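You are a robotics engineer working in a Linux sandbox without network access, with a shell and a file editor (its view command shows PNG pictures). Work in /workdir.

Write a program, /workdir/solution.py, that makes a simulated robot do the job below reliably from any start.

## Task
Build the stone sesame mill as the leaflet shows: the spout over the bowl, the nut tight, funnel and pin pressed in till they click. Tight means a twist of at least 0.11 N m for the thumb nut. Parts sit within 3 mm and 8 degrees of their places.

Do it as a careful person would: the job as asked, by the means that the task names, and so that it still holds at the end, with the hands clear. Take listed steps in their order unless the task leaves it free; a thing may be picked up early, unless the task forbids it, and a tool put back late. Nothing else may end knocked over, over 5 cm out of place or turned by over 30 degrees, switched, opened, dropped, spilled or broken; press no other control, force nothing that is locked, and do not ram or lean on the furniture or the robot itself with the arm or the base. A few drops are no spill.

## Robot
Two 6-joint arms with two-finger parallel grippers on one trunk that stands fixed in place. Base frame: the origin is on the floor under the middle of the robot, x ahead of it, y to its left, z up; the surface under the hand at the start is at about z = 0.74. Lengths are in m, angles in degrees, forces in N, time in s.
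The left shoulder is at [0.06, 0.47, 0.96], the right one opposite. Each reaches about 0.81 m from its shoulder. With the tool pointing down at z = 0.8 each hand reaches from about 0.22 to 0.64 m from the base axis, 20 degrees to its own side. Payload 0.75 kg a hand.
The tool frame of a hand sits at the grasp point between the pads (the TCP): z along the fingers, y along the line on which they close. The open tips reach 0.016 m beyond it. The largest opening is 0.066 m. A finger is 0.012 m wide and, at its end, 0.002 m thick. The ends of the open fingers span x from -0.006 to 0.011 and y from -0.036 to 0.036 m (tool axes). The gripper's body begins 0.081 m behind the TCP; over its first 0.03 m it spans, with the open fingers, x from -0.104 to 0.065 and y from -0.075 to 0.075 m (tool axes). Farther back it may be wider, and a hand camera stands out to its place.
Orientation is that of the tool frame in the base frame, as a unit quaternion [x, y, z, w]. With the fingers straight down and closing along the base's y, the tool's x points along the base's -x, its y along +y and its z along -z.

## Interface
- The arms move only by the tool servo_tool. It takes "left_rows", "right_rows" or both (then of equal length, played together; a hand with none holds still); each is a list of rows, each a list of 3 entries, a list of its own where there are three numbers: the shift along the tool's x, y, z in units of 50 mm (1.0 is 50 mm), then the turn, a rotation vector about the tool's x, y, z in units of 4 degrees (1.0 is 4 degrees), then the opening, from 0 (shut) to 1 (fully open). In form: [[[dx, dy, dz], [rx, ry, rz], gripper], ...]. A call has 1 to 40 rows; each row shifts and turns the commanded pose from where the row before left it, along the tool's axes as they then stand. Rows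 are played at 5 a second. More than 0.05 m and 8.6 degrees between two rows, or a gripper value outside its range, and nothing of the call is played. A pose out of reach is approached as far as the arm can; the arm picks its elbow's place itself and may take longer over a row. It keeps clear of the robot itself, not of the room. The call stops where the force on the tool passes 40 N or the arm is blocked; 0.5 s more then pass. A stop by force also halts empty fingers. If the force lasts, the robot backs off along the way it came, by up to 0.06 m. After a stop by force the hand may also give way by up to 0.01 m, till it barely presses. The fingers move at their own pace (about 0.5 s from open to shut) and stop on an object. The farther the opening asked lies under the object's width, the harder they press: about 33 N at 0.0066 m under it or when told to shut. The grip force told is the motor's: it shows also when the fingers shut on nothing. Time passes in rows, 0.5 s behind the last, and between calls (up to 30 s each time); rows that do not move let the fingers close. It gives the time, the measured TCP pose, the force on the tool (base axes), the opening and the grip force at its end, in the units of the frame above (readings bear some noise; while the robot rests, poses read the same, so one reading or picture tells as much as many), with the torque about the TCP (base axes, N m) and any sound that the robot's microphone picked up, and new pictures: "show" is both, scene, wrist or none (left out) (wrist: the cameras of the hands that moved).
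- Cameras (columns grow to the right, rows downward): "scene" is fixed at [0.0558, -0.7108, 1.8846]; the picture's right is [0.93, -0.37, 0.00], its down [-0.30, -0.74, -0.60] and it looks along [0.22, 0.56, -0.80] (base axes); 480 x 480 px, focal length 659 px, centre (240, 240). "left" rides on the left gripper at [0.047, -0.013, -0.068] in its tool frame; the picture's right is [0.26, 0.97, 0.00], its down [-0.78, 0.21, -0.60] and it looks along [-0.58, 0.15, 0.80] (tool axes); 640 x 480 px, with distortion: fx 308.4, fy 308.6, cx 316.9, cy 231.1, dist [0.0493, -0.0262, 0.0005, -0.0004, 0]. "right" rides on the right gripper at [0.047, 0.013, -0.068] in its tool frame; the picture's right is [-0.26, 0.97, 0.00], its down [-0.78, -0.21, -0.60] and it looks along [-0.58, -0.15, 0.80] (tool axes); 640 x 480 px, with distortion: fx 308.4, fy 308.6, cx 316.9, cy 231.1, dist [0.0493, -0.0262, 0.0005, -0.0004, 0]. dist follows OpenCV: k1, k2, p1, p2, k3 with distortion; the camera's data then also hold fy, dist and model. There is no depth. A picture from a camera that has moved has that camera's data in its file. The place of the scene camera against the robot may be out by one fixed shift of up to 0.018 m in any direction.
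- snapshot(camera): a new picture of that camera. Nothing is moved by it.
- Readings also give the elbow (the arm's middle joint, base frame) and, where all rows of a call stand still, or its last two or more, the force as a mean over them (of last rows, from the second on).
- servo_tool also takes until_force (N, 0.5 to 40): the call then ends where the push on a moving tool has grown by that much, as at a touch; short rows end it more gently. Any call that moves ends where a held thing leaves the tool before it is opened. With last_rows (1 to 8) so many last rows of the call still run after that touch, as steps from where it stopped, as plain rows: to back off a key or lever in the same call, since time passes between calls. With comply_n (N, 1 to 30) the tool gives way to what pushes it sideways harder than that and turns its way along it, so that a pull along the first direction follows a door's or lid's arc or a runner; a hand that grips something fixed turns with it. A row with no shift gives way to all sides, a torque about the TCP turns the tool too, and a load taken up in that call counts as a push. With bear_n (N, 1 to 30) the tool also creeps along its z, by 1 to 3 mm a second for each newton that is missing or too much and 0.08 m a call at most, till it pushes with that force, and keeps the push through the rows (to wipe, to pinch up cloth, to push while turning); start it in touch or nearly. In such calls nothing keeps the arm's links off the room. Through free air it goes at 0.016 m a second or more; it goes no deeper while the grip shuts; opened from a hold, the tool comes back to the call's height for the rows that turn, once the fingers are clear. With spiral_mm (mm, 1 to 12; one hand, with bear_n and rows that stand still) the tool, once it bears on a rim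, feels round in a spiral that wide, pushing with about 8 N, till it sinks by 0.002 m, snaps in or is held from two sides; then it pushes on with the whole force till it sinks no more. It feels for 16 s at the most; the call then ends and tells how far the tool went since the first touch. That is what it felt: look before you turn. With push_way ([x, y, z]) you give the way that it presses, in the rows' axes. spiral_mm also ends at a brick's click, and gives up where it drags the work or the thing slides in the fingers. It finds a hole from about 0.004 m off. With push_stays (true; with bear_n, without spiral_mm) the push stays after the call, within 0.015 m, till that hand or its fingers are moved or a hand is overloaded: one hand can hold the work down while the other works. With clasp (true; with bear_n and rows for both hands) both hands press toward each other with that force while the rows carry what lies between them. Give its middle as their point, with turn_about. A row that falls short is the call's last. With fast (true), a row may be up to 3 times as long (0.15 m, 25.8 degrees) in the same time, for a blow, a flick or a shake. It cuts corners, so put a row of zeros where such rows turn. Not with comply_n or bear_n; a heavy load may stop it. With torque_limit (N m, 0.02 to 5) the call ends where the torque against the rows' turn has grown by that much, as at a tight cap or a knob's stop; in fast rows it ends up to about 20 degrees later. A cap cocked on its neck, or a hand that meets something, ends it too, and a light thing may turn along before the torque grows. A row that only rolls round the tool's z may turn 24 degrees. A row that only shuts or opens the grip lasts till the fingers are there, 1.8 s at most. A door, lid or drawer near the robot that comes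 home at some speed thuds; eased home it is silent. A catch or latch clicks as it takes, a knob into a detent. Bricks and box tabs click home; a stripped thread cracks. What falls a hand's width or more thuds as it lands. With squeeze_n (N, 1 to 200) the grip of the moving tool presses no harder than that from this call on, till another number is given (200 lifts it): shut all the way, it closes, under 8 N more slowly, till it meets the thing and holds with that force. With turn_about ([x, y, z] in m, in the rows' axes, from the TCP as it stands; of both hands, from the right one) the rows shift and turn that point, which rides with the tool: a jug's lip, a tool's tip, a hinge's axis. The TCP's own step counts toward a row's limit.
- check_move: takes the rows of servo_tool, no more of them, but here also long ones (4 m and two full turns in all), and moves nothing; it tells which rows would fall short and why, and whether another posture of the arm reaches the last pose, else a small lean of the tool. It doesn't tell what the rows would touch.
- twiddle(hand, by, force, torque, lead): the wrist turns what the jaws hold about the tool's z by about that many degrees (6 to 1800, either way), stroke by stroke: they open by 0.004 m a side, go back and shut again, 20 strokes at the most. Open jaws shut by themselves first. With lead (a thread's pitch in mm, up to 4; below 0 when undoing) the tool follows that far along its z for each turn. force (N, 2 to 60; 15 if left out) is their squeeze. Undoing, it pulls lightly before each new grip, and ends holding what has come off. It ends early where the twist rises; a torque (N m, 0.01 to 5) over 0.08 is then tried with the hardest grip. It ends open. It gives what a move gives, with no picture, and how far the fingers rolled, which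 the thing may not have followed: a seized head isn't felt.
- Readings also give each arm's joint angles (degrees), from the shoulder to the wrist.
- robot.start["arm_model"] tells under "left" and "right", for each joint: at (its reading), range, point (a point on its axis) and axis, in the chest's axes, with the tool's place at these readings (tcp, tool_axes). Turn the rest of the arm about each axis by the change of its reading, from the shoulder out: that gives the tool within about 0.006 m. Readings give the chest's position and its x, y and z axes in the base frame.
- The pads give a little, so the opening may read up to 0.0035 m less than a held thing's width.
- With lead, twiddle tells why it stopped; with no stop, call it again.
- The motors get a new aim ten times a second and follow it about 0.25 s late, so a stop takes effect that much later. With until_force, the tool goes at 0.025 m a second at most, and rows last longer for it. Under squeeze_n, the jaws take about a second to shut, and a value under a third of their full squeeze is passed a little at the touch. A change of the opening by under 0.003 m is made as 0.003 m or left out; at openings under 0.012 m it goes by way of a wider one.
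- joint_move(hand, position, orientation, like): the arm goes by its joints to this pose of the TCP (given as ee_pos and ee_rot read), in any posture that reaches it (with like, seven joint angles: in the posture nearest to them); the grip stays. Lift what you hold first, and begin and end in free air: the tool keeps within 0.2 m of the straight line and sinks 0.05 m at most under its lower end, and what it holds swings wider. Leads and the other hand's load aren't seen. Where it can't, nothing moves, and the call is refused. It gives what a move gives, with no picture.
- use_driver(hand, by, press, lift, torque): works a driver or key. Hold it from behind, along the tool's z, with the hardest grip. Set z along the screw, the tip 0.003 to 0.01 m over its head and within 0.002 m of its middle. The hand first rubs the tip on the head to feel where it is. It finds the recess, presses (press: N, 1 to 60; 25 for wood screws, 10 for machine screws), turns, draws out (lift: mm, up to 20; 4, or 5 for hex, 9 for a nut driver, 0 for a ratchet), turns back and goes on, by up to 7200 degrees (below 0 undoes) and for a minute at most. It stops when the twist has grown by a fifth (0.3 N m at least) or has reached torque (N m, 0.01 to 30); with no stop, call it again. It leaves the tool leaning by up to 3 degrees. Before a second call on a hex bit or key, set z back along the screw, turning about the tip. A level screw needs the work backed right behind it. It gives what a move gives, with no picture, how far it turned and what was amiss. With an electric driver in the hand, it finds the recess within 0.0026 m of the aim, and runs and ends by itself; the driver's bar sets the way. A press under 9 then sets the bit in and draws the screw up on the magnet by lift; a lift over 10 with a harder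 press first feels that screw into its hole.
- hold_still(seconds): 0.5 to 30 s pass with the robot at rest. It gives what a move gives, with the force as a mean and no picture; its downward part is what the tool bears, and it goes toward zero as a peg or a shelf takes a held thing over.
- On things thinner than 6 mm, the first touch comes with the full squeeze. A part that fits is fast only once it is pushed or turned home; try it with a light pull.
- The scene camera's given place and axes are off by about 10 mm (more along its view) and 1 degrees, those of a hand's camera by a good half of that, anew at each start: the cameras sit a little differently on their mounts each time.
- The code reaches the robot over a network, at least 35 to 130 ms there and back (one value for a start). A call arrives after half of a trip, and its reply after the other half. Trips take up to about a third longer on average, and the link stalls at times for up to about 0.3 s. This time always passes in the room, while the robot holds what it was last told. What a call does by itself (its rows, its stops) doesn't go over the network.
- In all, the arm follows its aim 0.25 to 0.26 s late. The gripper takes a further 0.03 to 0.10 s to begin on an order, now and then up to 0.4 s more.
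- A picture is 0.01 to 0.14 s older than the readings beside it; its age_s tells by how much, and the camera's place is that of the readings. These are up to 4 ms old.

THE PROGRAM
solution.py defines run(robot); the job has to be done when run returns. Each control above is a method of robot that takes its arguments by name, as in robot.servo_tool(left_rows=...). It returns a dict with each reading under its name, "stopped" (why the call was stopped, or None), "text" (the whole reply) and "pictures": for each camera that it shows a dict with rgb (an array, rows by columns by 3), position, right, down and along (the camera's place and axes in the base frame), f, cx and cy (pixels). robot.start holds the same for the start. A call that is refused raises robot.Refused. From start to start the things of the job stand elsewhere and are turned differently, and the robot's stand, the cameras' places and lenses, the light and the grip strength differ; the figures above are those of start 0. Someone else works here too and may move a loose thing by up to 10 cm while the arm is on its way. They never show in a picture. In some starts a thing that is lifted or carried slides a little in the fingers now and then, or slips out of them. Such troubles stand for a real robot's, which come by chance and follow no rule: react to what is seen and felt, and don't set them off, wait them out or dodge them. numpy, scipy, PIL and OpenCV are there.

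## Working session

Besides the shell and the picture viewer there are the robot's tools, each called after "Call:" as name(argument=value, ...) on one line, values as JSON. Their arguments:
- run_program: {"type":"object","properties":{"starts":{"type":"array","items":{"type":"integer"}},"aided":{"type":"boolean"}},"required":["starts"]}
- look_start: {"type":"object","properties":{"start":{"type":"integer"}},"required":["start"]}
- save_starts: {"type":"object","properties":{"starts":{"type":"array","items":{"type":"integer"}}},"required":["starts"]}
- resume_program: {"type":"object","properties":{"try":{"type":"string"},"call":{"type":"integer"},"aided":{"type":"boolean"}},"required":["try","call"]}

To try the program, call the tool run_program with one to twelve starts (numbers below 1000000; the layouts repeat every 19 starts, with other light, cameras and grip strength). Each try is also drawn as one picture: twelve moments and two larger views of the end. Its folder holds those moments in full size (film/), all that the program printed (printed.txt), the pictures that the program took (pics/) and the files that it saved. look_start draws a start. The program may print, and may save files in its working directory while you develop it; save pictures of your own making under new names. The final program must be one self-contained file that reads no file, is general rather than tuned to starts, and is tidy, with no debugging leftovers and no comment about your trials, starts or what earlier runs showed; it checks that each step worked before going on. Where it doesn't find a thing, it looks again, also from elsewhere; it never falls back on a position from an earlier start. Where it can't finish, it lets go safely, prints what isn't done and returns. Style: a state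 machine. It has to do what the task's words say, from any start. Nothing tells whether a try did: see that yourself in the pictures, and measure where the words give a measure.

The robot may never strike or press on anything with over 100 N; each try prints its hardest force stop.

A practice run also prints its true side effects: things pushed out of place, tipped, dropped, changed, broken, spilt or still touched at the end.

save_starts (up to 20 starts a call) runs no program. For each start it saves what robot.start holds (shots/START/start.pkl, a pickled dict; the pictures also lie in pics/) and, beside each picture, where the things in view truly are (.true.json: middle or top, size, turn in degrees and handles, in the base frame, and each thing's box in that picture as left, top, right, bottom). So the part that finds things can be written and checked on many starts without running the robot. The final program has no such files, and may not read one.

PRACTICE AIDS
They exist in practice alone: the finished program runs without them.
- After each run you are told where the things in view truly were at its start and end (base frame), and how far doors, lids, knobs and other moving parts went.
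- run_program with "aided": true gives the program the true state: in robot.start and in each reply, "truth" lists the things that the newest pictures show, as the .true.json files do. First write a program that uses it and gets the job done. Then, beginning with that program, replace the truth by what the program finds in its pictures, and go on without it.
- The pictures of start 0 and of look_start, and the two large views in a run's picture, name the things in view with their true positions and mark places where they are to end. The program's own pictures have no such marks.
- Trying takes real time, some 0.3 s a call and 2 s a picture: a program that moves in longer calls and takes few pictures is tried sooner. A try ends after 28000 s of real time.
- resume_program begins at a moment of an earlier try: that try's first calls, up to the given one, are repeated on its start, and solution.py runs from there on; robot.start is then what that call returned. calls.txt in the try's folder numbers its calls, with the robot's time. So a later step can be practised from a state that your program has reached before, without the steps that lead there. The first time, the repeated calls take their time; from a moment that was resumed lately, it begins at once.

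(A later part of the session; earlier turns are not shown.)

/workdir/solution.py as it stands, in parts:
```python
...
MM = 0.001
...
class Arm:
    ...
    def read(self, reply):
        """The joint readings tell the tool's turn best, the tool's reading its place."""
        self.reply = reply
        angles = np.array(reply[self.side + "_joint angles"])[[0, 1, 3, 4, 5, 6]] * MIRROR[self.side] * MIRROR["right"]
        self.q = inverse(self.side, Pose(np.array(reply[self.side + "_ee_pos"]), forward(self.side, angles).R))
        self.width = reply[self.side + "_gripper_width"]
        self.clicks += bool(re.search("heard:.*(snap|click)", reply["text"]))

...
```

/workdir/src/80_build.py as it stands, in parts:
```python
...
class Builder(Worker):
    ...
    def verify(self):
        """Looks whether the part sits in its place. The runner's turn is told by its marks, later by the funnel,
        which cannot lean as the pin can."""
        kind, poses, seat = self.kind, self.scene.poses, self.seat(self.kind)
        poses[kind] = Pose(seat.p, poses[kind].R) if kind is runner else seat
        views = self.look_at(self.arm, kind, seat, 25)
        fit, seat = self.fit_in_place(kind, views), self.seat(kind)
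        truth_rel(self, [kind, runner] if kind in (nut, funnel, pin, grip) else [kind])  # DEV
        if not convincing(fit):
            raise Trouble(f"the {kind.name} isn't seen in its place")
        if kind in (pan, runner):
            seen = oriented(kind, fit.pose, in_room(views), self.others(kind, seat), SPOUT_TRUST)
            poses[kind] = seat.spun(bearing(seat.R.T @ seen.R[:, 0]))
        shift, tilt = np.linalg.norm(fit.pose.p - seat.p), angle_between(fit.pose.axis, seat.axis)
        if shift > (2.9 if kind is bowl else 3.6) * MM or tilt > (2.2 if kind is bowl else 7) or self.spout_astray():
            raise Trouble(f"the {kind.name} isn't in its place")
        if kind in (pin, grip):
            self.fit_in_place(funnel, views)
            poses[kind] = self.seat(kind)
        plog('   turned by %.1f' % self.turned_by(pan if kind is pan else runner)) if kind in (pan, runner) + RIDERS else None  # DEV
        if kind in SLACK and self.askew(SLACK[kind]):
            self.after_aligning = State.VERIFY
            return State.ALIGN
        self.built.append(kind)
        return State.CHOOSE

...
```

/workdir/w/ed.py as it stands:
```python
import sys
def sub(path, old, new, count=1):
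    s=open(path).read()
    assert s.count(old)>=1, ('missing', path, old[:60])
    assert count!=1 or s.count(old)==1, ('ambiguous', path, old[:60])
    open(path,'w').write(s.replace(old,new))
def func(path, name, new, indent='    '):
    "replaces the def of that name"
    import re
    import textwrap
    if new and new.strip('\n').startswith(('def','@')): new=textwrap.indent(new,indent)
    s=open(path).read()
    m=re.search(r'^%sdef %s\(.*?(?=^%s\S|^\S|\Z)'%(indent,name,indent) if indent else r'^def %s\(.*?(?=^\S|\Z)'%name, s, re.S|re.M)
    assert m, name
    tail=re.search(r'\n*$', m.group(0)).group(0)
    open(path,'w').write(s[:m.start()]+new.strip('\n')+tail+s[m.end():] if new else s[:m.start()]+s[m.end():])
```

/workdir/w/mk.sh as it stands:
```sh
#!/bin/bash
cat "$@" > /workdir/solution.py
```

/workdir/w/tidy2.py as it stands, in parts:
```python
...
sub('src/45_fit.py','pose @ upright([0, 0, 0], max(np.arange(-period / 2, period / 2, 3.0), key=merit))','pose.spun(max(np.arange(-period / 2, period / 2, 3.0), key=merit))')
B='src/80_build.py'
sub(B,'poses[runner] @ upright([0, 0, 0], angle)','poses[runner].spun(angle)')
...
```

```bash
cd /workdir; for s in 120 103 93 99; do echo == $s; grep -E "BOWL|probe|   move |^TROUBLE" runs/044_start$s/log.txt | cut -c1-175; done
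```

```text
== 120
   move 5.7 right True lean 40 [ 0.2  0.2 37. ]
      probe 0 0 h -0.1 tilt 0.7 truth [0.579, -0.036, 0.779] lag [1.9 1.1 3.5] dq [-0.03 -0.04 -0.42  0.08 -0.01  0.03] F [-14.2, -9.1, 7.1] M [0.07, -0.2, -0.09] w 55.1 n 82
   BOWL down  [111.   0.  39.] tilt 0 tool [111.    1.5  60.1] y [-0.94  0.34 -0.01] w 55.1 F [-14.2, -9.1, 7.1]
   BOWL eased [111.   0.  39.] tilt 0 tool [111.1   1.6  60.2] y [-0.94  0.34 -0.01] w 55.1 F [-6.2, -4.1, 4.6]
   BOWL open  [111.   0.  39.] tilt 0 tool [112.2   2.   59.9] y [-0.94  0.35 -0.01] w 65.9 F [-0.9, 0.3, 2.2]
   BOWL risen [111.   0.  39.] tilt 0 tool [112.6   1.6  87.5] y [-0.94  0.35 -0.01] w 65.9 F [5.1, 4.4, -8.2]
   move 5.6 right True lean 40 [ 0.3  0.1 37. ]
      probe 0 0 h 2.3 tilt 4.9 truth [0.576, -0.038, 0.781] lag [0.7 0.9 4.8] dq [-0.01 -0.23 -0.57 -0.53  0.81  0.66] F [-10.7, -7.3, 8.6] M [-0.13, 0.22, 0.19] w 54.5 n 125
      probe 0 0 h 0.2 tilt 0.5 truth [0.578, -0.036, 0.779] lag [1.3 1.3 3.6] dq [-0.04 -0.18  0.02  1.55 -0.32 -1.62] F [-0.2, -1.0, 5.8] M [-0.1, 0.25, 0.25] w 54.5 n 131
   BOWL down  [110.   0.  39.] tilt 0 tool [109.9   0.3  57.6] y [-0.94  0.33 -0.02] w 54.5 F [-0.2, -1.0, 5.8]
   BOWL eased [110.   0.  39.] tilt 0 tool [110.    1.3  57.5] y [-0.94  0.34 -0.01] w 54.5 F [7.9, 3.5, 1.8]
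   BOWL open  [110.   0.  39.] tilt 0 tool [110.2   0.3  56.1] y [-0.94  0.34 -0.02] w 65.6 F [0.5, 0.1, -0.1]
   BOWL risen [110.   0.  39.] tilt 0 tool [109.8  -1.3  82.5] y [-0.94  0.34 -0.02] w 65.6 F [1.6, 1.5, -7.3]
   move 5.6 right True lean 40 [ 0.3  0.1 37. ]
      probe 0 0 h 2.0 tilt 3.5 truth [0.577, -0.037, 0.78] lag [1.2 1.5 5. ] dq [-0.02 -0.23 -0.35  0.26  0.21 -0.08] F [-11.8, -6.6, 8.8] M [-0.15, 0.16, 0.22] w 54.8 n 174
      probe 0 0 h 1.8 tilt 4.2 truth [0.577, -0.037, 0.781] lag [1.1 2.  5.1] dq [-0.02 -0.25 -0.25  0.88  0.12 -0.47] F [-9.6, -6.3, 8.4] M [-0.12, 0.31, 0.18] w 54.5 n 186
      probe 1 0 h 0.3 tilt 0.6 truth [0.579, -0.036, 0.779] lag [1.1 1.3 3.8] dq [ 0.08 -0.23 -0.14 -0.06 -0.17  0.23] F [-10.4, -8.1, 10.6] M [-0.14, 0.25, 0.25] w 54.5 n 192
   BOWL down  [111.   0.  39.] tilt 0 tool [110.8   2.   57.8] y [-0.94  0.34 -0.01] w 54.5 F [-10.4, -8.1, 10.6]
   BOWL eased [112.   2.  39.] tilt 0 tool [110.9   2.4  57.8] y [-0.94  0.33 -0.01] w 54.5 F [-6.0, -3.2, 5.6]
   BOWL open  [112.   2.  39.] tilt 0 tool [110.9   2.7  57.8] y [-0.94  0.34 -0.01] w 65.9 F [-5.9, -4.0, 4.5]
   BOWL risen [112.   2.  39.] tilt 0 tool [111.5   2.2  85.1] y [-0.94  0.34 -0.01] w 65.9 F [5.1, 3.4, -8.0]
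TROUBLE the bowl isn't in its place
   move 5.6 right True lean 40 [ 0.2  0.1 37. ]
      probe 0 0 h 2.2 tilt 4.0 truth [0.577, -0.038, 0.781] lag [0.6 0.8 5.3] dq [-0.   -0.42 -0.13 -0.06  0.32  0.41] F [-10.9, -8.5, 8.4] M [0.11, -0.07, -0.05] w 54.8 n 287
      probe 0 0 h 2.0 tilt 3.8 truth [0.577, -0.037, 0.781] lag [1.  1.7 5.2] dq [ 0.04 -0.32 -0.16  0.34 -0.01 -0.12] F [-9.5, -5.5, 9.3] M [-0.07, 0.22, 0.21] w 54.8 n 299
      probe 1 0 h 0.4 tilt 0.6 truth [0.578, -0.035, 0.779] lag [-0.1  2.1  4. ] dq [ 0.05 -0.24 -0.12  0.78  0.23 -0.8 ] F [-9.6, -6.1, 9.2] M [-0.13, 0.21, 0.28] w 54.8 n 30
   BOWL down  [110.   1.  39.] tilt 0 tool [109.6   2.8  58.8] y [-0.94  0.35  0.  ] w 54.8 F [-9.6, -6.1, 9.2]
   BOWL eased [110.   2.  39.] tilt 0 tool [110.    3.   58.9] y [-0.94  0.35  0.  ] w 54.8 F [-2.0, -1.2, 4.9]
   BOWL open  [110.   2.  39.] tilt 0 tool [109.9   3.3  59.1] y [-0.94  0.35  0.  ] w 65.6 F [-4.4, -2.6, 5.0]
   BOWL risen [110.   2.  39.] tilt 0 tool [108.4   2.3  85.2] y [-0.94  0.35  0.01] w 65.6 F [1.9, 1.8, -7.7]
TROUBLE the bowl isn't in its place
   move 5.6 right True lean 40 [ 0.3  0.  37. ]
      probe 0 0 h 2.3 tilt 3.7 truth [0.577, -0.037, 0.78] lag [0.4 1.3 5.4] dq [ 0.11 -0.51  0.09 -0.23 -0.11  0.64] F [-8.1, -5.8, 8.1] M [-0.19, 0.29, 0.15] w 55.4 n 394
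      probe 0 0 h 2.1 tilt 3.4 truth [0.578, -0.037, 0.78] lag [2.  2.  5.3] dq [-0.05 -0.06 -0.8  -0.11  0.55  0.28] F [-1.7, -1.2, 7.6] M [-0.07, 0.23, 0.23] w 55.1 n 403
      probe 1 0 h 0.5 tilt 0.5 truth [0.578, -0.035, 0.779] lag [0.  1.9 4.4] dq [ 0.04 -0.24 -0.3   0.    0.45  0.33] F [-9.8, -6.0, 9.6] M [-0.11, 0.24, 0.26] w 55.1 n 409
   BOWL down  [110.   2.  39.] tilt 0 tool [110.4   3.2  60.5] y [-0.95  0.3   0.01] w 55.1 F [-9.8, -6.0, 9.6]
   BOWL eased [110.   2.  39.] tilt 0 tool [110.5   3.6  60.7] y [-0.95  0.31  0.01] w 55.1 F [-9.6, -5.0, 4.9]
   BOWL open  [110.   2.  39.] tilt 0 tool [110.4   3.9  60.8] y [-0.95  0.31  0.  ] w 65.9 F [-5.1, -3.0, 4.5]
   BOWL risen [110.   2.  39.] tilt 0 tool [109.4   3.3  87.1] y [-0.95  0.3   0.01] w 65.9 F [2.0, 2.8, -7.7]
TROUBLE the bowl isn't in its place
== 103
   move 6.0 right True lean 0 [ 3.  0. 36.]
      probe 0 0 h 2.4 tilt 4.3 truth [0.39, -0.013, 0.781] lag [-1.7  0.4  2.6] dq [ 0.24 -0.43  0.33 -0.21  0.07 -0.05] F [-12.6, -16.9, 9.3] M [0.34, -0.09, 0.01] w 52.6 n 7
      probe 0 0 h 2.9 tilt 2.8 truth [0.392, -0.013, 0.781] lag [-0.5 -0.2  5.5] dq [ 0.06 -0.19 -0.7  -0.11  1.31  0.21] F [-6.0, -7.9, 12.1] M [-0.34, 0.12, 0.03] w 52.6 n 8
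      probe 1 0 h 0.7 tilt 0.6 truth [0.39, -0.014, 0.779] lag [-0.3 -0.5  4.1] dq [ 0.02 -0.68  0.52 -0.06  0.01 -0.28] F [1.2, 1.3, 12.7] M [-0.44, 0.16, 0.03] w 52.6 n 97
   BOWL down  [109.   1.  39.] tilt 0 tool [112.1   1.7  54.6] y [-0.66  0.75 -0.05] w 52.6 F [1.2, 1.3, 12.7]
   BOWL eased [109.  -0.  39.] tilt 0 tool [112.1   1.4  54.2] y [-0.65  0.76 -0.05] w 52.3 F [9.4, 11.8, 9.1]
   BOWL open  [110.  -0.  39.] tilt 0 tool [112.3   1.6  52.5] y [-0.65  0.75 -0.05] w 64.4 F [0.7, 1.6, 4.8]
   BOWL risen [110.  -0.  39.] tilt 0 tool [113.7   4.4  77.9] y [-0.66  0.75 -0.05] w 64.4 F [0.2, 1.2, -7.4]
   move 6.0 left True lean 10 [-2.1  0.8 36.5]
   move 6.0 left True lean 10 [-2.2 -0.4 36.5]
      probe 0 0 h 1.0 tilt 0.2 truth [0.388, -0.013, 0.779] lag [-1.   0.3  3. ] dq [-0.02 -0.54  0.47 -0.13 -0.03 -0.2 ] F [-4.2, 5.1, 7.9] M [0.19, 0.27, 0.08] w 53.0 n 140
   BOWL down  [111.   0.  39.] tilt 0 tool [110.    0.9  55.4] y [-0.76 -0.65 -0.  ] w 53.0 F [-4.2, 5.1, 7.9]
   BOWL eased [111.   1.  39.] tilt 0 tool [109.6   1.2  55.4] y [-0.76 -0.65 -0.  ] w 53.0 F [-4.8, 5.2, 5.4]
   BOWL open  [110.   1.  39.] tilt 0 tool [109.5   1.2  55.4] y [-0.76 -0.65 -0.  ] w 65.1 F [4.6, -6.6, -0.4]
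   BOWL risen [110.   1.  39.] tilt 0 tool [109.7   0.4  84.3] y [-0.76 -0.65 -0.01] w 65.1 F [3.1, -4.2, -5.8]
   move 6.0 left True lean 10 [-2.2  0.4 36.5]
      probe 0 0 h 1.2 tilt 0.2 truth [0.389, -0.014, 0.779] lag [-0.1 -0.6  4.1] dq [-0.03 -0.56  0.31 -0.03 -0.13  0.09] F [-1.8, 1.6, 8.7] M [0.34, 0.04, 0.0] w 54.2 n 183
   BOWL down  [110.   1.  39.] tilt 0 tool [107.6   2.4  58. ] y [-0.64 -0.76 -0.  ] w 54.2 F [-1.8, 1.6, 8.7]
   BOWL eased [110.   1.  39.] tilt 0 tool [107.4   2.6  56. ] y [-0.64 -0.77 -0.01] w 53.4 F [3.8, -7.0, 5.9]
   BOWL open  [110.   1.  39.] tilt 0 tool [107.4   2.7  56. ] y [-0.64 -0.77 -0.01] w 65.5 F [4.2, -6.2, 0.6]
   BOWL risen [110.   1.  39.] tilt 0 tool [108.    1.8  83.6] y [-0.64 -0.77 -0.01] w 65.5 F [1.3, -3.0, -7.4]
   move 6.0 left True lean 10 [-2.3  0.  36.5]
      probe 0 0 h 1.1 tilt 0.2 truth [0.388, -0.013, 0.779] lag [-1.1  0.1  3.2] dq [-0.04 -0.43  0.18 -0.16  0.29  0.39] F [-6.8, 9.0, 10.2] M [0.28, 0.05, -0.04] w 52.6 n 22
   BOWL down  [111.   0.  39.] tilt 0 tool [109.2   1.8  55.8] y [-0.65 -0.76 -0.01] w 52.6 F [-6.8, 9.0, 10.2]
   BOWL eased [111.   1.  39.] tilt 0 tool [109.   2.  56.] y [-0.65 -0.76 -0.01] w 52.6 F [-10.4, 14.3, 6.1]
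   BOWL open  [111.   1.  39.] tilt 0 tool [108.9   2.1  55.9] y [-0.65 -0.76 -0.01] w 64.7 F [4.8, -5.7, -0.2]
   BOWL risen [111.   1.  39.] tilt 0 tool [110.2   0.7  82.4] y [-0.65 -0.76 -0.01] w 64.7 F [1.6, -1.9, -7.2]
   move 6.0 left True lean 10 [-2.3  0.  36.5]
      probe 0 0 h 1.0 tilt 0.2 truth [0.389, -0.013, 0.779] lag [-0.6  0.2  2.9] dq [-0.   -0.38  0.17 -0.11  0.22  0.3 ] F [-3.7, 5.5, 9.2] M [0.29, 0.03, -0.04] w 53.4 n 263
   BOWL down  [110.  -0.  39.] tilt 0 tool [109.7   0.9  55.3] y [-0.77 -0.64 -0.01] w 53.4 F [-3.7, 5.5, 9.2]
   BOWL eased [110.  -0.  39.] tilt 0 tool [109.5   1.1  55.2] y [-0.77 -0.64 -0.01] w 53.4 F [-9.9, 13.0, 7.1]
   BOWL open  [110.   1.  39.] tilt 0 tool [109.4   1.1  55.2] y [-0.77 -0.64 -0.01] w 65.5 F [4.1, -5.0, 0.4]
   BOWL risen [110.   1.  39.] tilt 0 tool [111.3  -0.4  82.1] y [-0.77 -0.64 -0.01] w 65.5 F [2.6, -4.0, -7.1]
== 93
   move 5.9 right True lean 28 [-0.5 -0.6 36.9]
      probe 0 0 h 2.6 tilt 1.1 truth [0.377, 0.068, 0.782] lag [ 0.5 -0.6  5.8] dq [-0.03 -0.69  0.21 -0.07  0.36 -0.25] F [-7.4, -14.0, 12.4] M [-0.45, 0.07, -0.17] w 53.2 n 
      probe 0 0 h -0.3 tilt 0.3 truth [0.376, 0.069, 0.779] lag [ 0.  -0.3  3.1] dq [ 0.01 -0.39  0.13 -0.05  0.21  0.14] F [-7.8, -13.0, 11.5] M [-0.34, 0.05, -0.11] w 53.0 n
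   BOWL down  [109.   1.  39.] tilt 0 tool [108.8  -1.5  54.9] y [ 0.77 -0.64  0.05] w 53.0 F [-7.8, -13.0, 11.5]
   BOWL eased [109.   0.  39.] tilt 0 tool [108.6  -2.4  55.2] y [ 0.77 -0.63  0.05] w 53.0 F [-0.9, -2.0, 6.8]
   BOWL open  [109.   0.  39.] tilt 0 tool [108.8  -1.8  52.5] y [ 0.77 -0.64  0.06] w 65.0 F [-0.4, -1.2, 4.1]
   BOWL risen [109.   0.  39.] tilt 0 tool [109.3   0.1  78.2] y [ 0.77 -0.64  0.05] w 65.0 F [2.3, 4.0, -6.4]
   move 6.0 left True lean 0 [ 3.  0. 36.]
   move 6.0 left True lean 0 [ 3.  0. 36.]
      probe 0 0 h 0.8 tilt 0.3 truth [0.376, 0.069, 0.779] lag [ 0.4 -1.   3.2] dq [-0.04 -0.44  0.15  0.01 -0.19 -0.3 ] F [-3.5, 4.1, 10.4] M [0.0, -0.1, 0.05] w 54.2 n 129
   BOWL down  [109.   1.  39.] tilt 0 tool [112.8   0.8  56.6] y [-0.01  1.   -0.  ] w 54.2 F [-3.5, 4.1, 10.4]
   BOWL eased [109.   1.  39.] tilt 0 tool [112.8   0.9  56.4] y [-0.01  1.   -0.  ] w 54.0 F [2.0, -4.8, 8.3]
   BOWL open  [109.   1.  39.] tilt 0 tool [113.    0.6  54.9] y [-0.01  1.    0.  ] w 66.0 F [0.7, -2.2, 4.4]
   BOWL risen [109.   1.  39.] tilt 0 tool [114.2  -0.5  83.4] y [-0.01  1.   -0.01] w 66.0 F [0.4, -0.5, -7.4]
   move 6.0 left True lean 0 [ 1.9  2.3 36. ]
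      probe 0 0 h 1.0 tilt 0.2 truth [0.376, 0.069, 0.779] lag [-0.  -0.4  4.1] dq [-0.06 -0.61  0.29  0.08 -0.09 -0.22] F [-2.1, 1.9, 11.5] M [0.2, 0.2, 0.03] w 54.6 n 167
   BOWL down  [109.   1.  39.] tilt 0 tool [112.2   3.1  58. ] y [-0.77  0.64  0.02] w 54.6 F [-2.1, 1.9, 11.5]
   BOWL eased [109.   1.  39.] tilt 0 tool [112.1   3.1  57.9] y [-0.77  0.64  0.02] w 54.6 F [-0.2, 0.7, 7.2]
   BOWL open  [109.   1.  39.] tilt 0 tool [112.2   3.   56.5] y [-0.77  0.64  0.02] w 65.6 F [1.0, -2.5, 3.5]
   BOWL risen [109.   1.  39.] tilt 0 tool [112.9   1.2  85.7] y [-0.77  0.64  0.01] w 65.6 F [0.3, -1.0, -7.2]
   move 6.0 left True lean 0 [ 1.5  2.6 36. ]
      probe 0 0 h 0.8 tilt 0.3 truth [0.375, 0.07, 0.779] lag [-0.7  0.6  4.1] dq [-0.   -0.7   0.46 -0.03  0.05 -0.02] F [-2.1, 1.9, 13.4] M [0.2, 0.22, 0.05] w 54.8 n 207
   BOWL down  [110.   0.  39.] tilt 0 tool [112.5   2.4  57.6] y [-0.87  0.5   0.02] w 54.8 F [-2.1, 1.9, 13.4]
   BOWL eased [110.   0.  39.] tilt 0 tool [112.3   2.5  57.6] y [-0.87  0.5   0.02] w 54.8 F [-4.9, 5.1, 7.1]
   BOWL open  [110.   0.  39.] tilt 0 tool [112.5   2.1  55.4] y [-0.87  0.5   0.02] w 65.6 F [1.5, -3.1, 3.6]
   BOWL risen [110.   0.  39.] tilt 0 tool [114.5  -0.4  83.8] y [-0.87  0.5   0.01] w 65.6 F [0.6, -0.8, -7.1]
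   move 6.0 left True lean 0 [ 3.  0. 36.]
      probe 0 0 h 1.0 tilt 0.2 truth [0.376, 0.069, 0.779] lag [ 0.2 -0.5  4.1] dq [-0.04 -0.27 -0.38  0.04  0.74  0.09] F [-0.5, 0.0, 9.9] M [0.13, 0.18, 0.02] w 53.2 n 246
   BOWL down  [109.   1.  39.] tilt 0 tool [113.6   0.5  55.9] y [0.01 1.   0.  ] w 53.2 F [-0.5, 0.0, 9.9]
   BOWL eased [109.   1.  39.] tilt 0 tool [113.5   0.7  55.4] y [0.01 1.   0.01] w 52.8 F [3.0, -4.4, 6.9]
   BOWL open  [109.   1.  39.] tilt 0 tool [114.    0.1  53.9] y [0.01 1.   0.01] w 64.8 F [3.4, -3.4, 3.1]
   BOWL risen [109.   1.  39.] tilt 0 tool [115.1  -0.9  83.4] y [0.01 1.   0.  ] w 64.8 F [0.5, -0.3, -7.9]
== 99
   move 5.9 right True lean 20 [ 1.3  0.7 36.8]
      probe 0 0 h -0.2 tilt 0.3 truth [0.442, -0.012, 0.779] lag [-0.7  0.6  2.9] dq [ 0.06 -0.28 -0.09  0.12  0.38 -0.06] F [-3.2, -4.0, 8.6] M [-0.22, 0.22, -0.05] w 55.2 n 
   BOWL down  [110.  -0.  39.] tilt 0 tool [107.7   0.9  57.9] y [-0.64 -0.77 -0.  ] w 55.2 F [-3.2, -4.0, 8.6]
   BOWL eased [109.   1.  39.] tilt 1 tool [107.2   1.3  57.9] y [-0.64 -0.77 -0.  ] w 55.2 F [0.7, 2.2, 7.4]
   BOWL open  [110.   1.  39.] tilt 0 tool [107.1   1.5  58.3] y [-0.64 -0.77 -0.  ] w 66.0 F [3.4, 3.8, 0.3]
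   BOWL risen [110.   1.  39.] tilt 0 tool [107.9   1.   86. ] y [-0.64 -0.77 -0.  ] w 66.0 F [0.4, 1.1, -7.5]
   move 5.9 right True lean 20 [-0.7  1.3 36.8]
      probe 0 0 h -0.2 tilt 0.4 truth [0.443, -0.012, 0.779] lag [-0.2  0.6  2.9] dq [ 0.1  -0.32  0.08 -0.17  0.07  0.1 ] F [0.0, 0.5, 8.3] M [-0.26, 0.22, -0.08] w 55.0 n 11
   BOWL down  [110.   1.  39.] tilt 0 tool [109.1   0.1  56.8] y [-0.86 -0.5   0.  ] w 55.0 F [0.0, 0.5, 8.3]
   BOWL eased [110.   2.  39.] tilt 0 tool [108.8   0.9  57. ] y [-0.86 -0.5   0.  ] w 55.0 F [0.0, 0.1, 6.8]
   BOWL open  [110.   2.  39.] tilt 0 tool [108.8   1.1  56.9] y [-0.86 -0.5  -0.  ] w 66.0 F [4.0, 6.5, 0.1]
   BOWL risen [110.   2.  39.] tilt 0 tool [109.6   0.3  85.1] y [-0.87 -0.5  -0.  ] w 66.0 F [1.6, 1.4, -7.2]
   move 5.9 right True lean 20 [-0.7  1.3 36.8]
      probe 0 0 h -0.1 tilt 0.6 truth [0.442, -0.012, 0.779] lag [-0.7  1.1  2.4] dq [ 0.09 -0.34  0.24  0.07 -0.24 -0.3 ] F [0.6, 0.8, 8.6] M [-0.21, 0.25, -0.09] w 54.3 n 16
   BOWL down  [110.  -0.  39.] tilt 0 tool [108.2   1.1  57.1] y [-0.86 -0.51  0.01] w 54.3 F [0.6, 0.8, 8.6]
   BOWL eased [110.  -0.  39.] tilt 0 tool [107.9   1.6  56.9] y [-0.86 -0.52  0.  ] w 54.3 F [3.4, 5.6, 7.0]
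   BOWL open  [110.   1.  39.] tilt 0 tool [107.9   1.8  56.7] y [-0.85 -0.52 -0.  ] w 66.0 F [4.0, 4.7, 1.1]
   BOWL risen [110.   1.  39.] tilt 0 tool [107.8  -1.5  82.7] y [-0.85 -0.52 -0.01] w 66.0 F [0.9, 0.6, -7.3]
   move 5.9 right True lean 20 [-1.3  0.7 36.8]
      probe 0 0 h 0.1 tilt 0.1 truth [0.442, -0.012, 0.779] lag [-0.9 -0.1  3.4] dq [ 0.06 -0.74  0.86  0.02 -0.63 -0.16] F [-2.5, -3.4, 9.0] M [-0.3, 0.2, 0.0] w 54.3 n 199
   BOWL down  [110.  -0.  39.] tilt 0 tool [109.8  -0.7  57.3] y [-0.49 -0.87 -0.  ] w 54.3 F [-2.5, -3.4, 9.0]
   BOWL eased [110.  -0.  39.] tilt 0 tool [109.7  -0.5  57.3] y [-0.49 -0.87  0.  ] w 54.3 F [1.5, 1.1, 5.8]
   BOWL open  [110.  -0.  39.] tilt 0 tool [109.7  -0.5  57.2] y [-0.49 -0.87  0.  ] w 66.0 F [3.6, 4.1, 0.2]
   BOWL risen [110.  -0.  39.] tilt 0 tool [111.3  -1.6  85. ] y [-0.49 -0.87  0.  ] w 66.0 F [1.3, 1.4, -6.7]
   move 5.9 right True lean 20 [-0.9  1.1 36.8]
      probe 0 0 h -0.4 tilt 0.4 truth [0.442, -0.013, 0.779] lag [-0.6 -0.7  2.1] dq [ 0.09 -0.17 -0.16 -0.24  0.74  0.64] F [-6.2, -8.8, 9.0] M [-0.22, 0.23, -0.1] w 55.2 n 2
   BOWL down  [111.  -0.  39.] tilt 0 tool [110.1   0.7  58.3] y [-0.77 -0.64  0.  ] w 55.2 F [-6.2, -8.8, 9.0]
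   BOWL eased [111.  -0.  39.] tilt 0 tool [110.    0.8  58.3] y [-0.77 -0.64  0.  ] w 55.2 F [-7.3, -10.3, 6.1]
   BOWL open  [111.  -0.  39.] tilt 0 tool [109.9   0.9  58.3] y [-0.77 -0.64  0.  ] w 66.0 F [4.3, 4.0, 0.1]
   BOWL risen [111.  -0.  39.] tilt 0 tool [112.2  -1.1  84.8] y [-0.77 -0.64  0.  ] w 66.0 F [0.2, 1.2, -7.3]
```

```bash
cd /workdir && for s in 120 103 93 99; do echo == $s; awk '/^[A-Z_]+ /{cur=$1} cur=="VERIFY"' runs/044_start$s/log.txt | grep -E "refit|TRUTH" | cut -c1-120; done | head -70
```

```text
== 120
   refit base sup 0.36 n 59 moved [-0.2 -1.3 -0.4] [-0.1  0.   0.1]
   refit bowl sup 0.54 n 322 moved [2.  1.6 0.6] [ 0.  0. -0.]
   TRUTH base [0.505, -0.018, 0.826] -14.0 0 | sesame bowl [111.   0.  39.] yaw -152 tilt 0
   refit base sup 0.32 n 60 moved [-0.3  0.   0.6] [ 0.   0.1 -0.1]
   refit bowl sup 0.51 n 320 moved [1.3 1.5 0.2] [-0.3  0.  -0. ]
   TRUTH base [0.505, -0.018, 0.826] -14.0 0 | sesame bowl [110.   0.  39.] yaw -152 tilt 0
   refit base sup 0.35 n 60 moved [-0.  -0.   0.5] [ 0.1  0.1 -0. ]
   refit bowl sup 0.53 n 316 moved [2.3 2.1 0.2] [-0.3 -0.2 -0. ]
   TRUTH base [0.505, -0.018, 0.826] -14.0 0 | sesame bowl [112.   2.  39.] yaw -145 tilt 0
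   refit base sup 0.30 n 60 moved [ 0.  -0.1  0.5] [0. 0. 0.]
   refit bowl sup 0.54 n 317 moved [0.9 3.1 0.5] [ 0.1 -0.3  0. ]
   TRUTH base [0.505, -0.018, 0.826] -14.0 0 | sesame bowl [110.   2.  39.] yaw -141 tilt 0
   refit base sup 0.41 n 60 moved [ 0.3  0.2 -0.7] [ 0.  -0.   0.1]
   refit bowl sup 0.55 n 315 moved [0.6 2.9 1.4] [ 0.3 -0.2  0. ]
   TRUTH base [0.505, -0.018, 0.826] -14.0 0 | sesame bowl [110.   2.  39.] yaw -134 tilt 0
== 103
   refit base sup 0.40 n 154 moved [-0.3  0.   0.2] [-0.1 -0.   0. ]
   refit bowl sup 0.52 n 273 moved [ 0.9 -0.5  0.7] [0.4 0.1 0. ]
   TRUTH base [0.462, -0.03, 0.826] 167.0 0 | sesame bowl [110.  -0.  39.] yaw 177 tilt 0
   refit base sup 0.50 n 176 moved [ 0.4 -0.2  0. ] [-0.   0.1 -0. ]
   refit bowl sup 0.59 n 284 moved [-0.9  0.2  0.4] [-0.2 -0.1  0. ]
   TRUTH base [0.462, -0.03, 0.826] 167.0 0 | sesame bowl [110.   1.  39.] yaw -180 tilt 0
   refit base sup 0.48 n 178 moved [ 0.2 -0.1  0.1] [0.  0.1 0. ]
   refit bowl sup 0.55 n 296 moved [-0.1 -0.3  0.4] [-0.1 -0.2  0. ]
   TRUTH base [0.462, -0.03, 0.826] 167.0 0 | sesame bowl [110.   1.  39.] yaw -168 tilt 0
   refit base sup 0.47 n 172 moved [-0.   0.1  0.3] [0. 0. 0.]
   refit bowl sup 0.59 n 293 moved [-1.1  0.4  0.5] [-0. -0.  0.]
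   TRUTH base [0.462, -0.03, 0.826] 167.0 0 | sesame bowl [111.   1.  39.] yaw -150 tilt 0
   refit base sup 0.48 n 168 moved [-0.1  0.1  0.3] [ 0.  -0.1  0. ]
   refit bowl sup 0.63 n 313 moved [-0.2  0.4  0.3] [-0.1 -0.1  0. ]
   TRUTH base [0.462, -0.03, 0.826] 167.0 0 | sesame bowl [110.   1.  39.] yaw -147 tilt 0
== 93
   refit base sup 0.44 n 153 moved [-0.3 -0.2  0.1] [-0.   0.1 -0. ]
   refit bowl sup 0.63 n 296 moved [ 0.8  0.6 -0.3] [ 0.2 -0.4  0. ]
   TRUTH base [0.449, 0.056, 0.826] 169.0 0 | sesame bowl [109.   0.  39.] yaw 99 tilt 0
   refit base sup 0.47 n 172 moved [-0.  -0.1  0. ] [ 0.  -0.1 -0. ]
   refit bowl sup 0.56 n 339 moved [ 0.1 -0.8  0.4] [-0.3 -0.2  0. ]
   TRUTH base [0.449, 0.056, 0.826] 169.0 0 | sesame bowl [109.   1.  39.] yaw 176 tilt 0
   refit base sup 0.49 n 171 moved [-0. -0.  0.] [-0.1  0.  -0. ]
   refit bowl sup 0.58 n 340 moved [-0.3 -0.6  0.5] [-0.2 -0.1  0. ]
   TRUTH base [0.449, 0.056, 0.826] 169.0 0 | sesame bowl [109.   1.  39.] yaw -123 tilt 0
   refit base sup 0.50 n 174 moved [ 0.  -0.1  0.1] [-0.  0.  0.]
   refit bowl sup 0.55 n 338 moved [-0.8  0.6  0.5] [-0.2 -0.2  0. ]
   TRUTH base [0.449, 0.056, 0.826] 169.0 0 | sesame bowl [110.   0.  39.] yaw -59 tilt 0
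   refit base sup 0.48 n 172 moved [ 0.  -0.2 -0. ] [-0.  0. -0.]
   refit bowl sup 0.57 n 325 moved [-0.1 -0.5  0.5] [-0.1 -0.2  0. ]
   TRUTH base [0.449, 0.056, 0.826] 169.0 0 | sesame bowl [109.   1.  39.] yaw 12 tilt 0
== 99
   refit base sup 0.44 n 155 moved [-0.1  0.1 -0. ] [0. 0. 0.]
   refit bowl sup 0.44 n 273 moved [-0.4  1.1  0.4] [ 0.1 -0.3 -0. ]
   TRUTH base [0.454, 0.062, 0.826] -99.0 0 | sesame bowl [110.   1.  39.] yaw -105 tilt 0
   refit base sup 0.46 n 158 moved [ 0.  -0.3 -0. ] [ 0. -0.  0.]
   refit bowl sup 0.40 n 292 moved [0.8 1.2 0.3] [ 0.  -0.2 -0. ]
   TRUTH base [0.454, 0.062, 0.826] -99.0 0 | sesame bowl [110.   2.  39.] yaw -94 tilt 0
   refit base sup 0.46 n 154 moved [ 0.1  0.1 -0. ] [-0. -0. -0.]
   refit bowl sup 0.45 n 278 moved [-0.3  1.1  0.4] [ 0.2 -0.3 -0. ]
   TRUTH base [0.454, 0.062, 0.826] -99.0 0 | sesame bowl [110.   1.  39.] yaw -79 tilt 0
   refit base sup 0.46 n 157 moved [ 0.2 -0.1  0. ] [-0.  0. -0.]
   refit bowl sup 0.41 n 270 moved [-0.8  1.   0.4] [-0.1 -0.4 -0. ]
   TRUTH base [0.454, 0.062, 0.826] -99.0 0 | sesame bowl [110.  -0.  39.] yaw -39 tilt 0
   refit base sup 0.44 n 154 moved [-0. -0.  0.] [0. 0. 0.]
   refit bowl sup 0.45 n 270 moved [-0.7  0.1  0.3] [ 0.3 -0.3 -0. ]
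   TRUTH base [0.454, 0.062, 0.826] -99.0 0 | sesame bowl [111.  -0.  39.] yaw -13 tilt 0
```

```bash
cd /workdir && python - <<'EOF'
exec(open('w/ed.py').read())
p='src/80_build.py'
sub(p,"if shift > (2.9 if kind is bowl else 3.6) * MM or tilt","if shift > 3.6 * MM or tilt")
EOF
cat > w/e0.py <<'EOF'
run=devrun
EOF
cat w/e6.py | head -3; : > w/resume.txt; bash w/mk.sh src/*.py w/dev.py w/e6.py; python -c "import ast;ast.parse(open('solution.py').read())"; tail -3 solution.py
```

```text
run=devrun
        import traceback; plog('CRASH',traceback.format_exc()); print('CRASH',repr(e))
    finally: dumpkeep(W)
run=devrun
```

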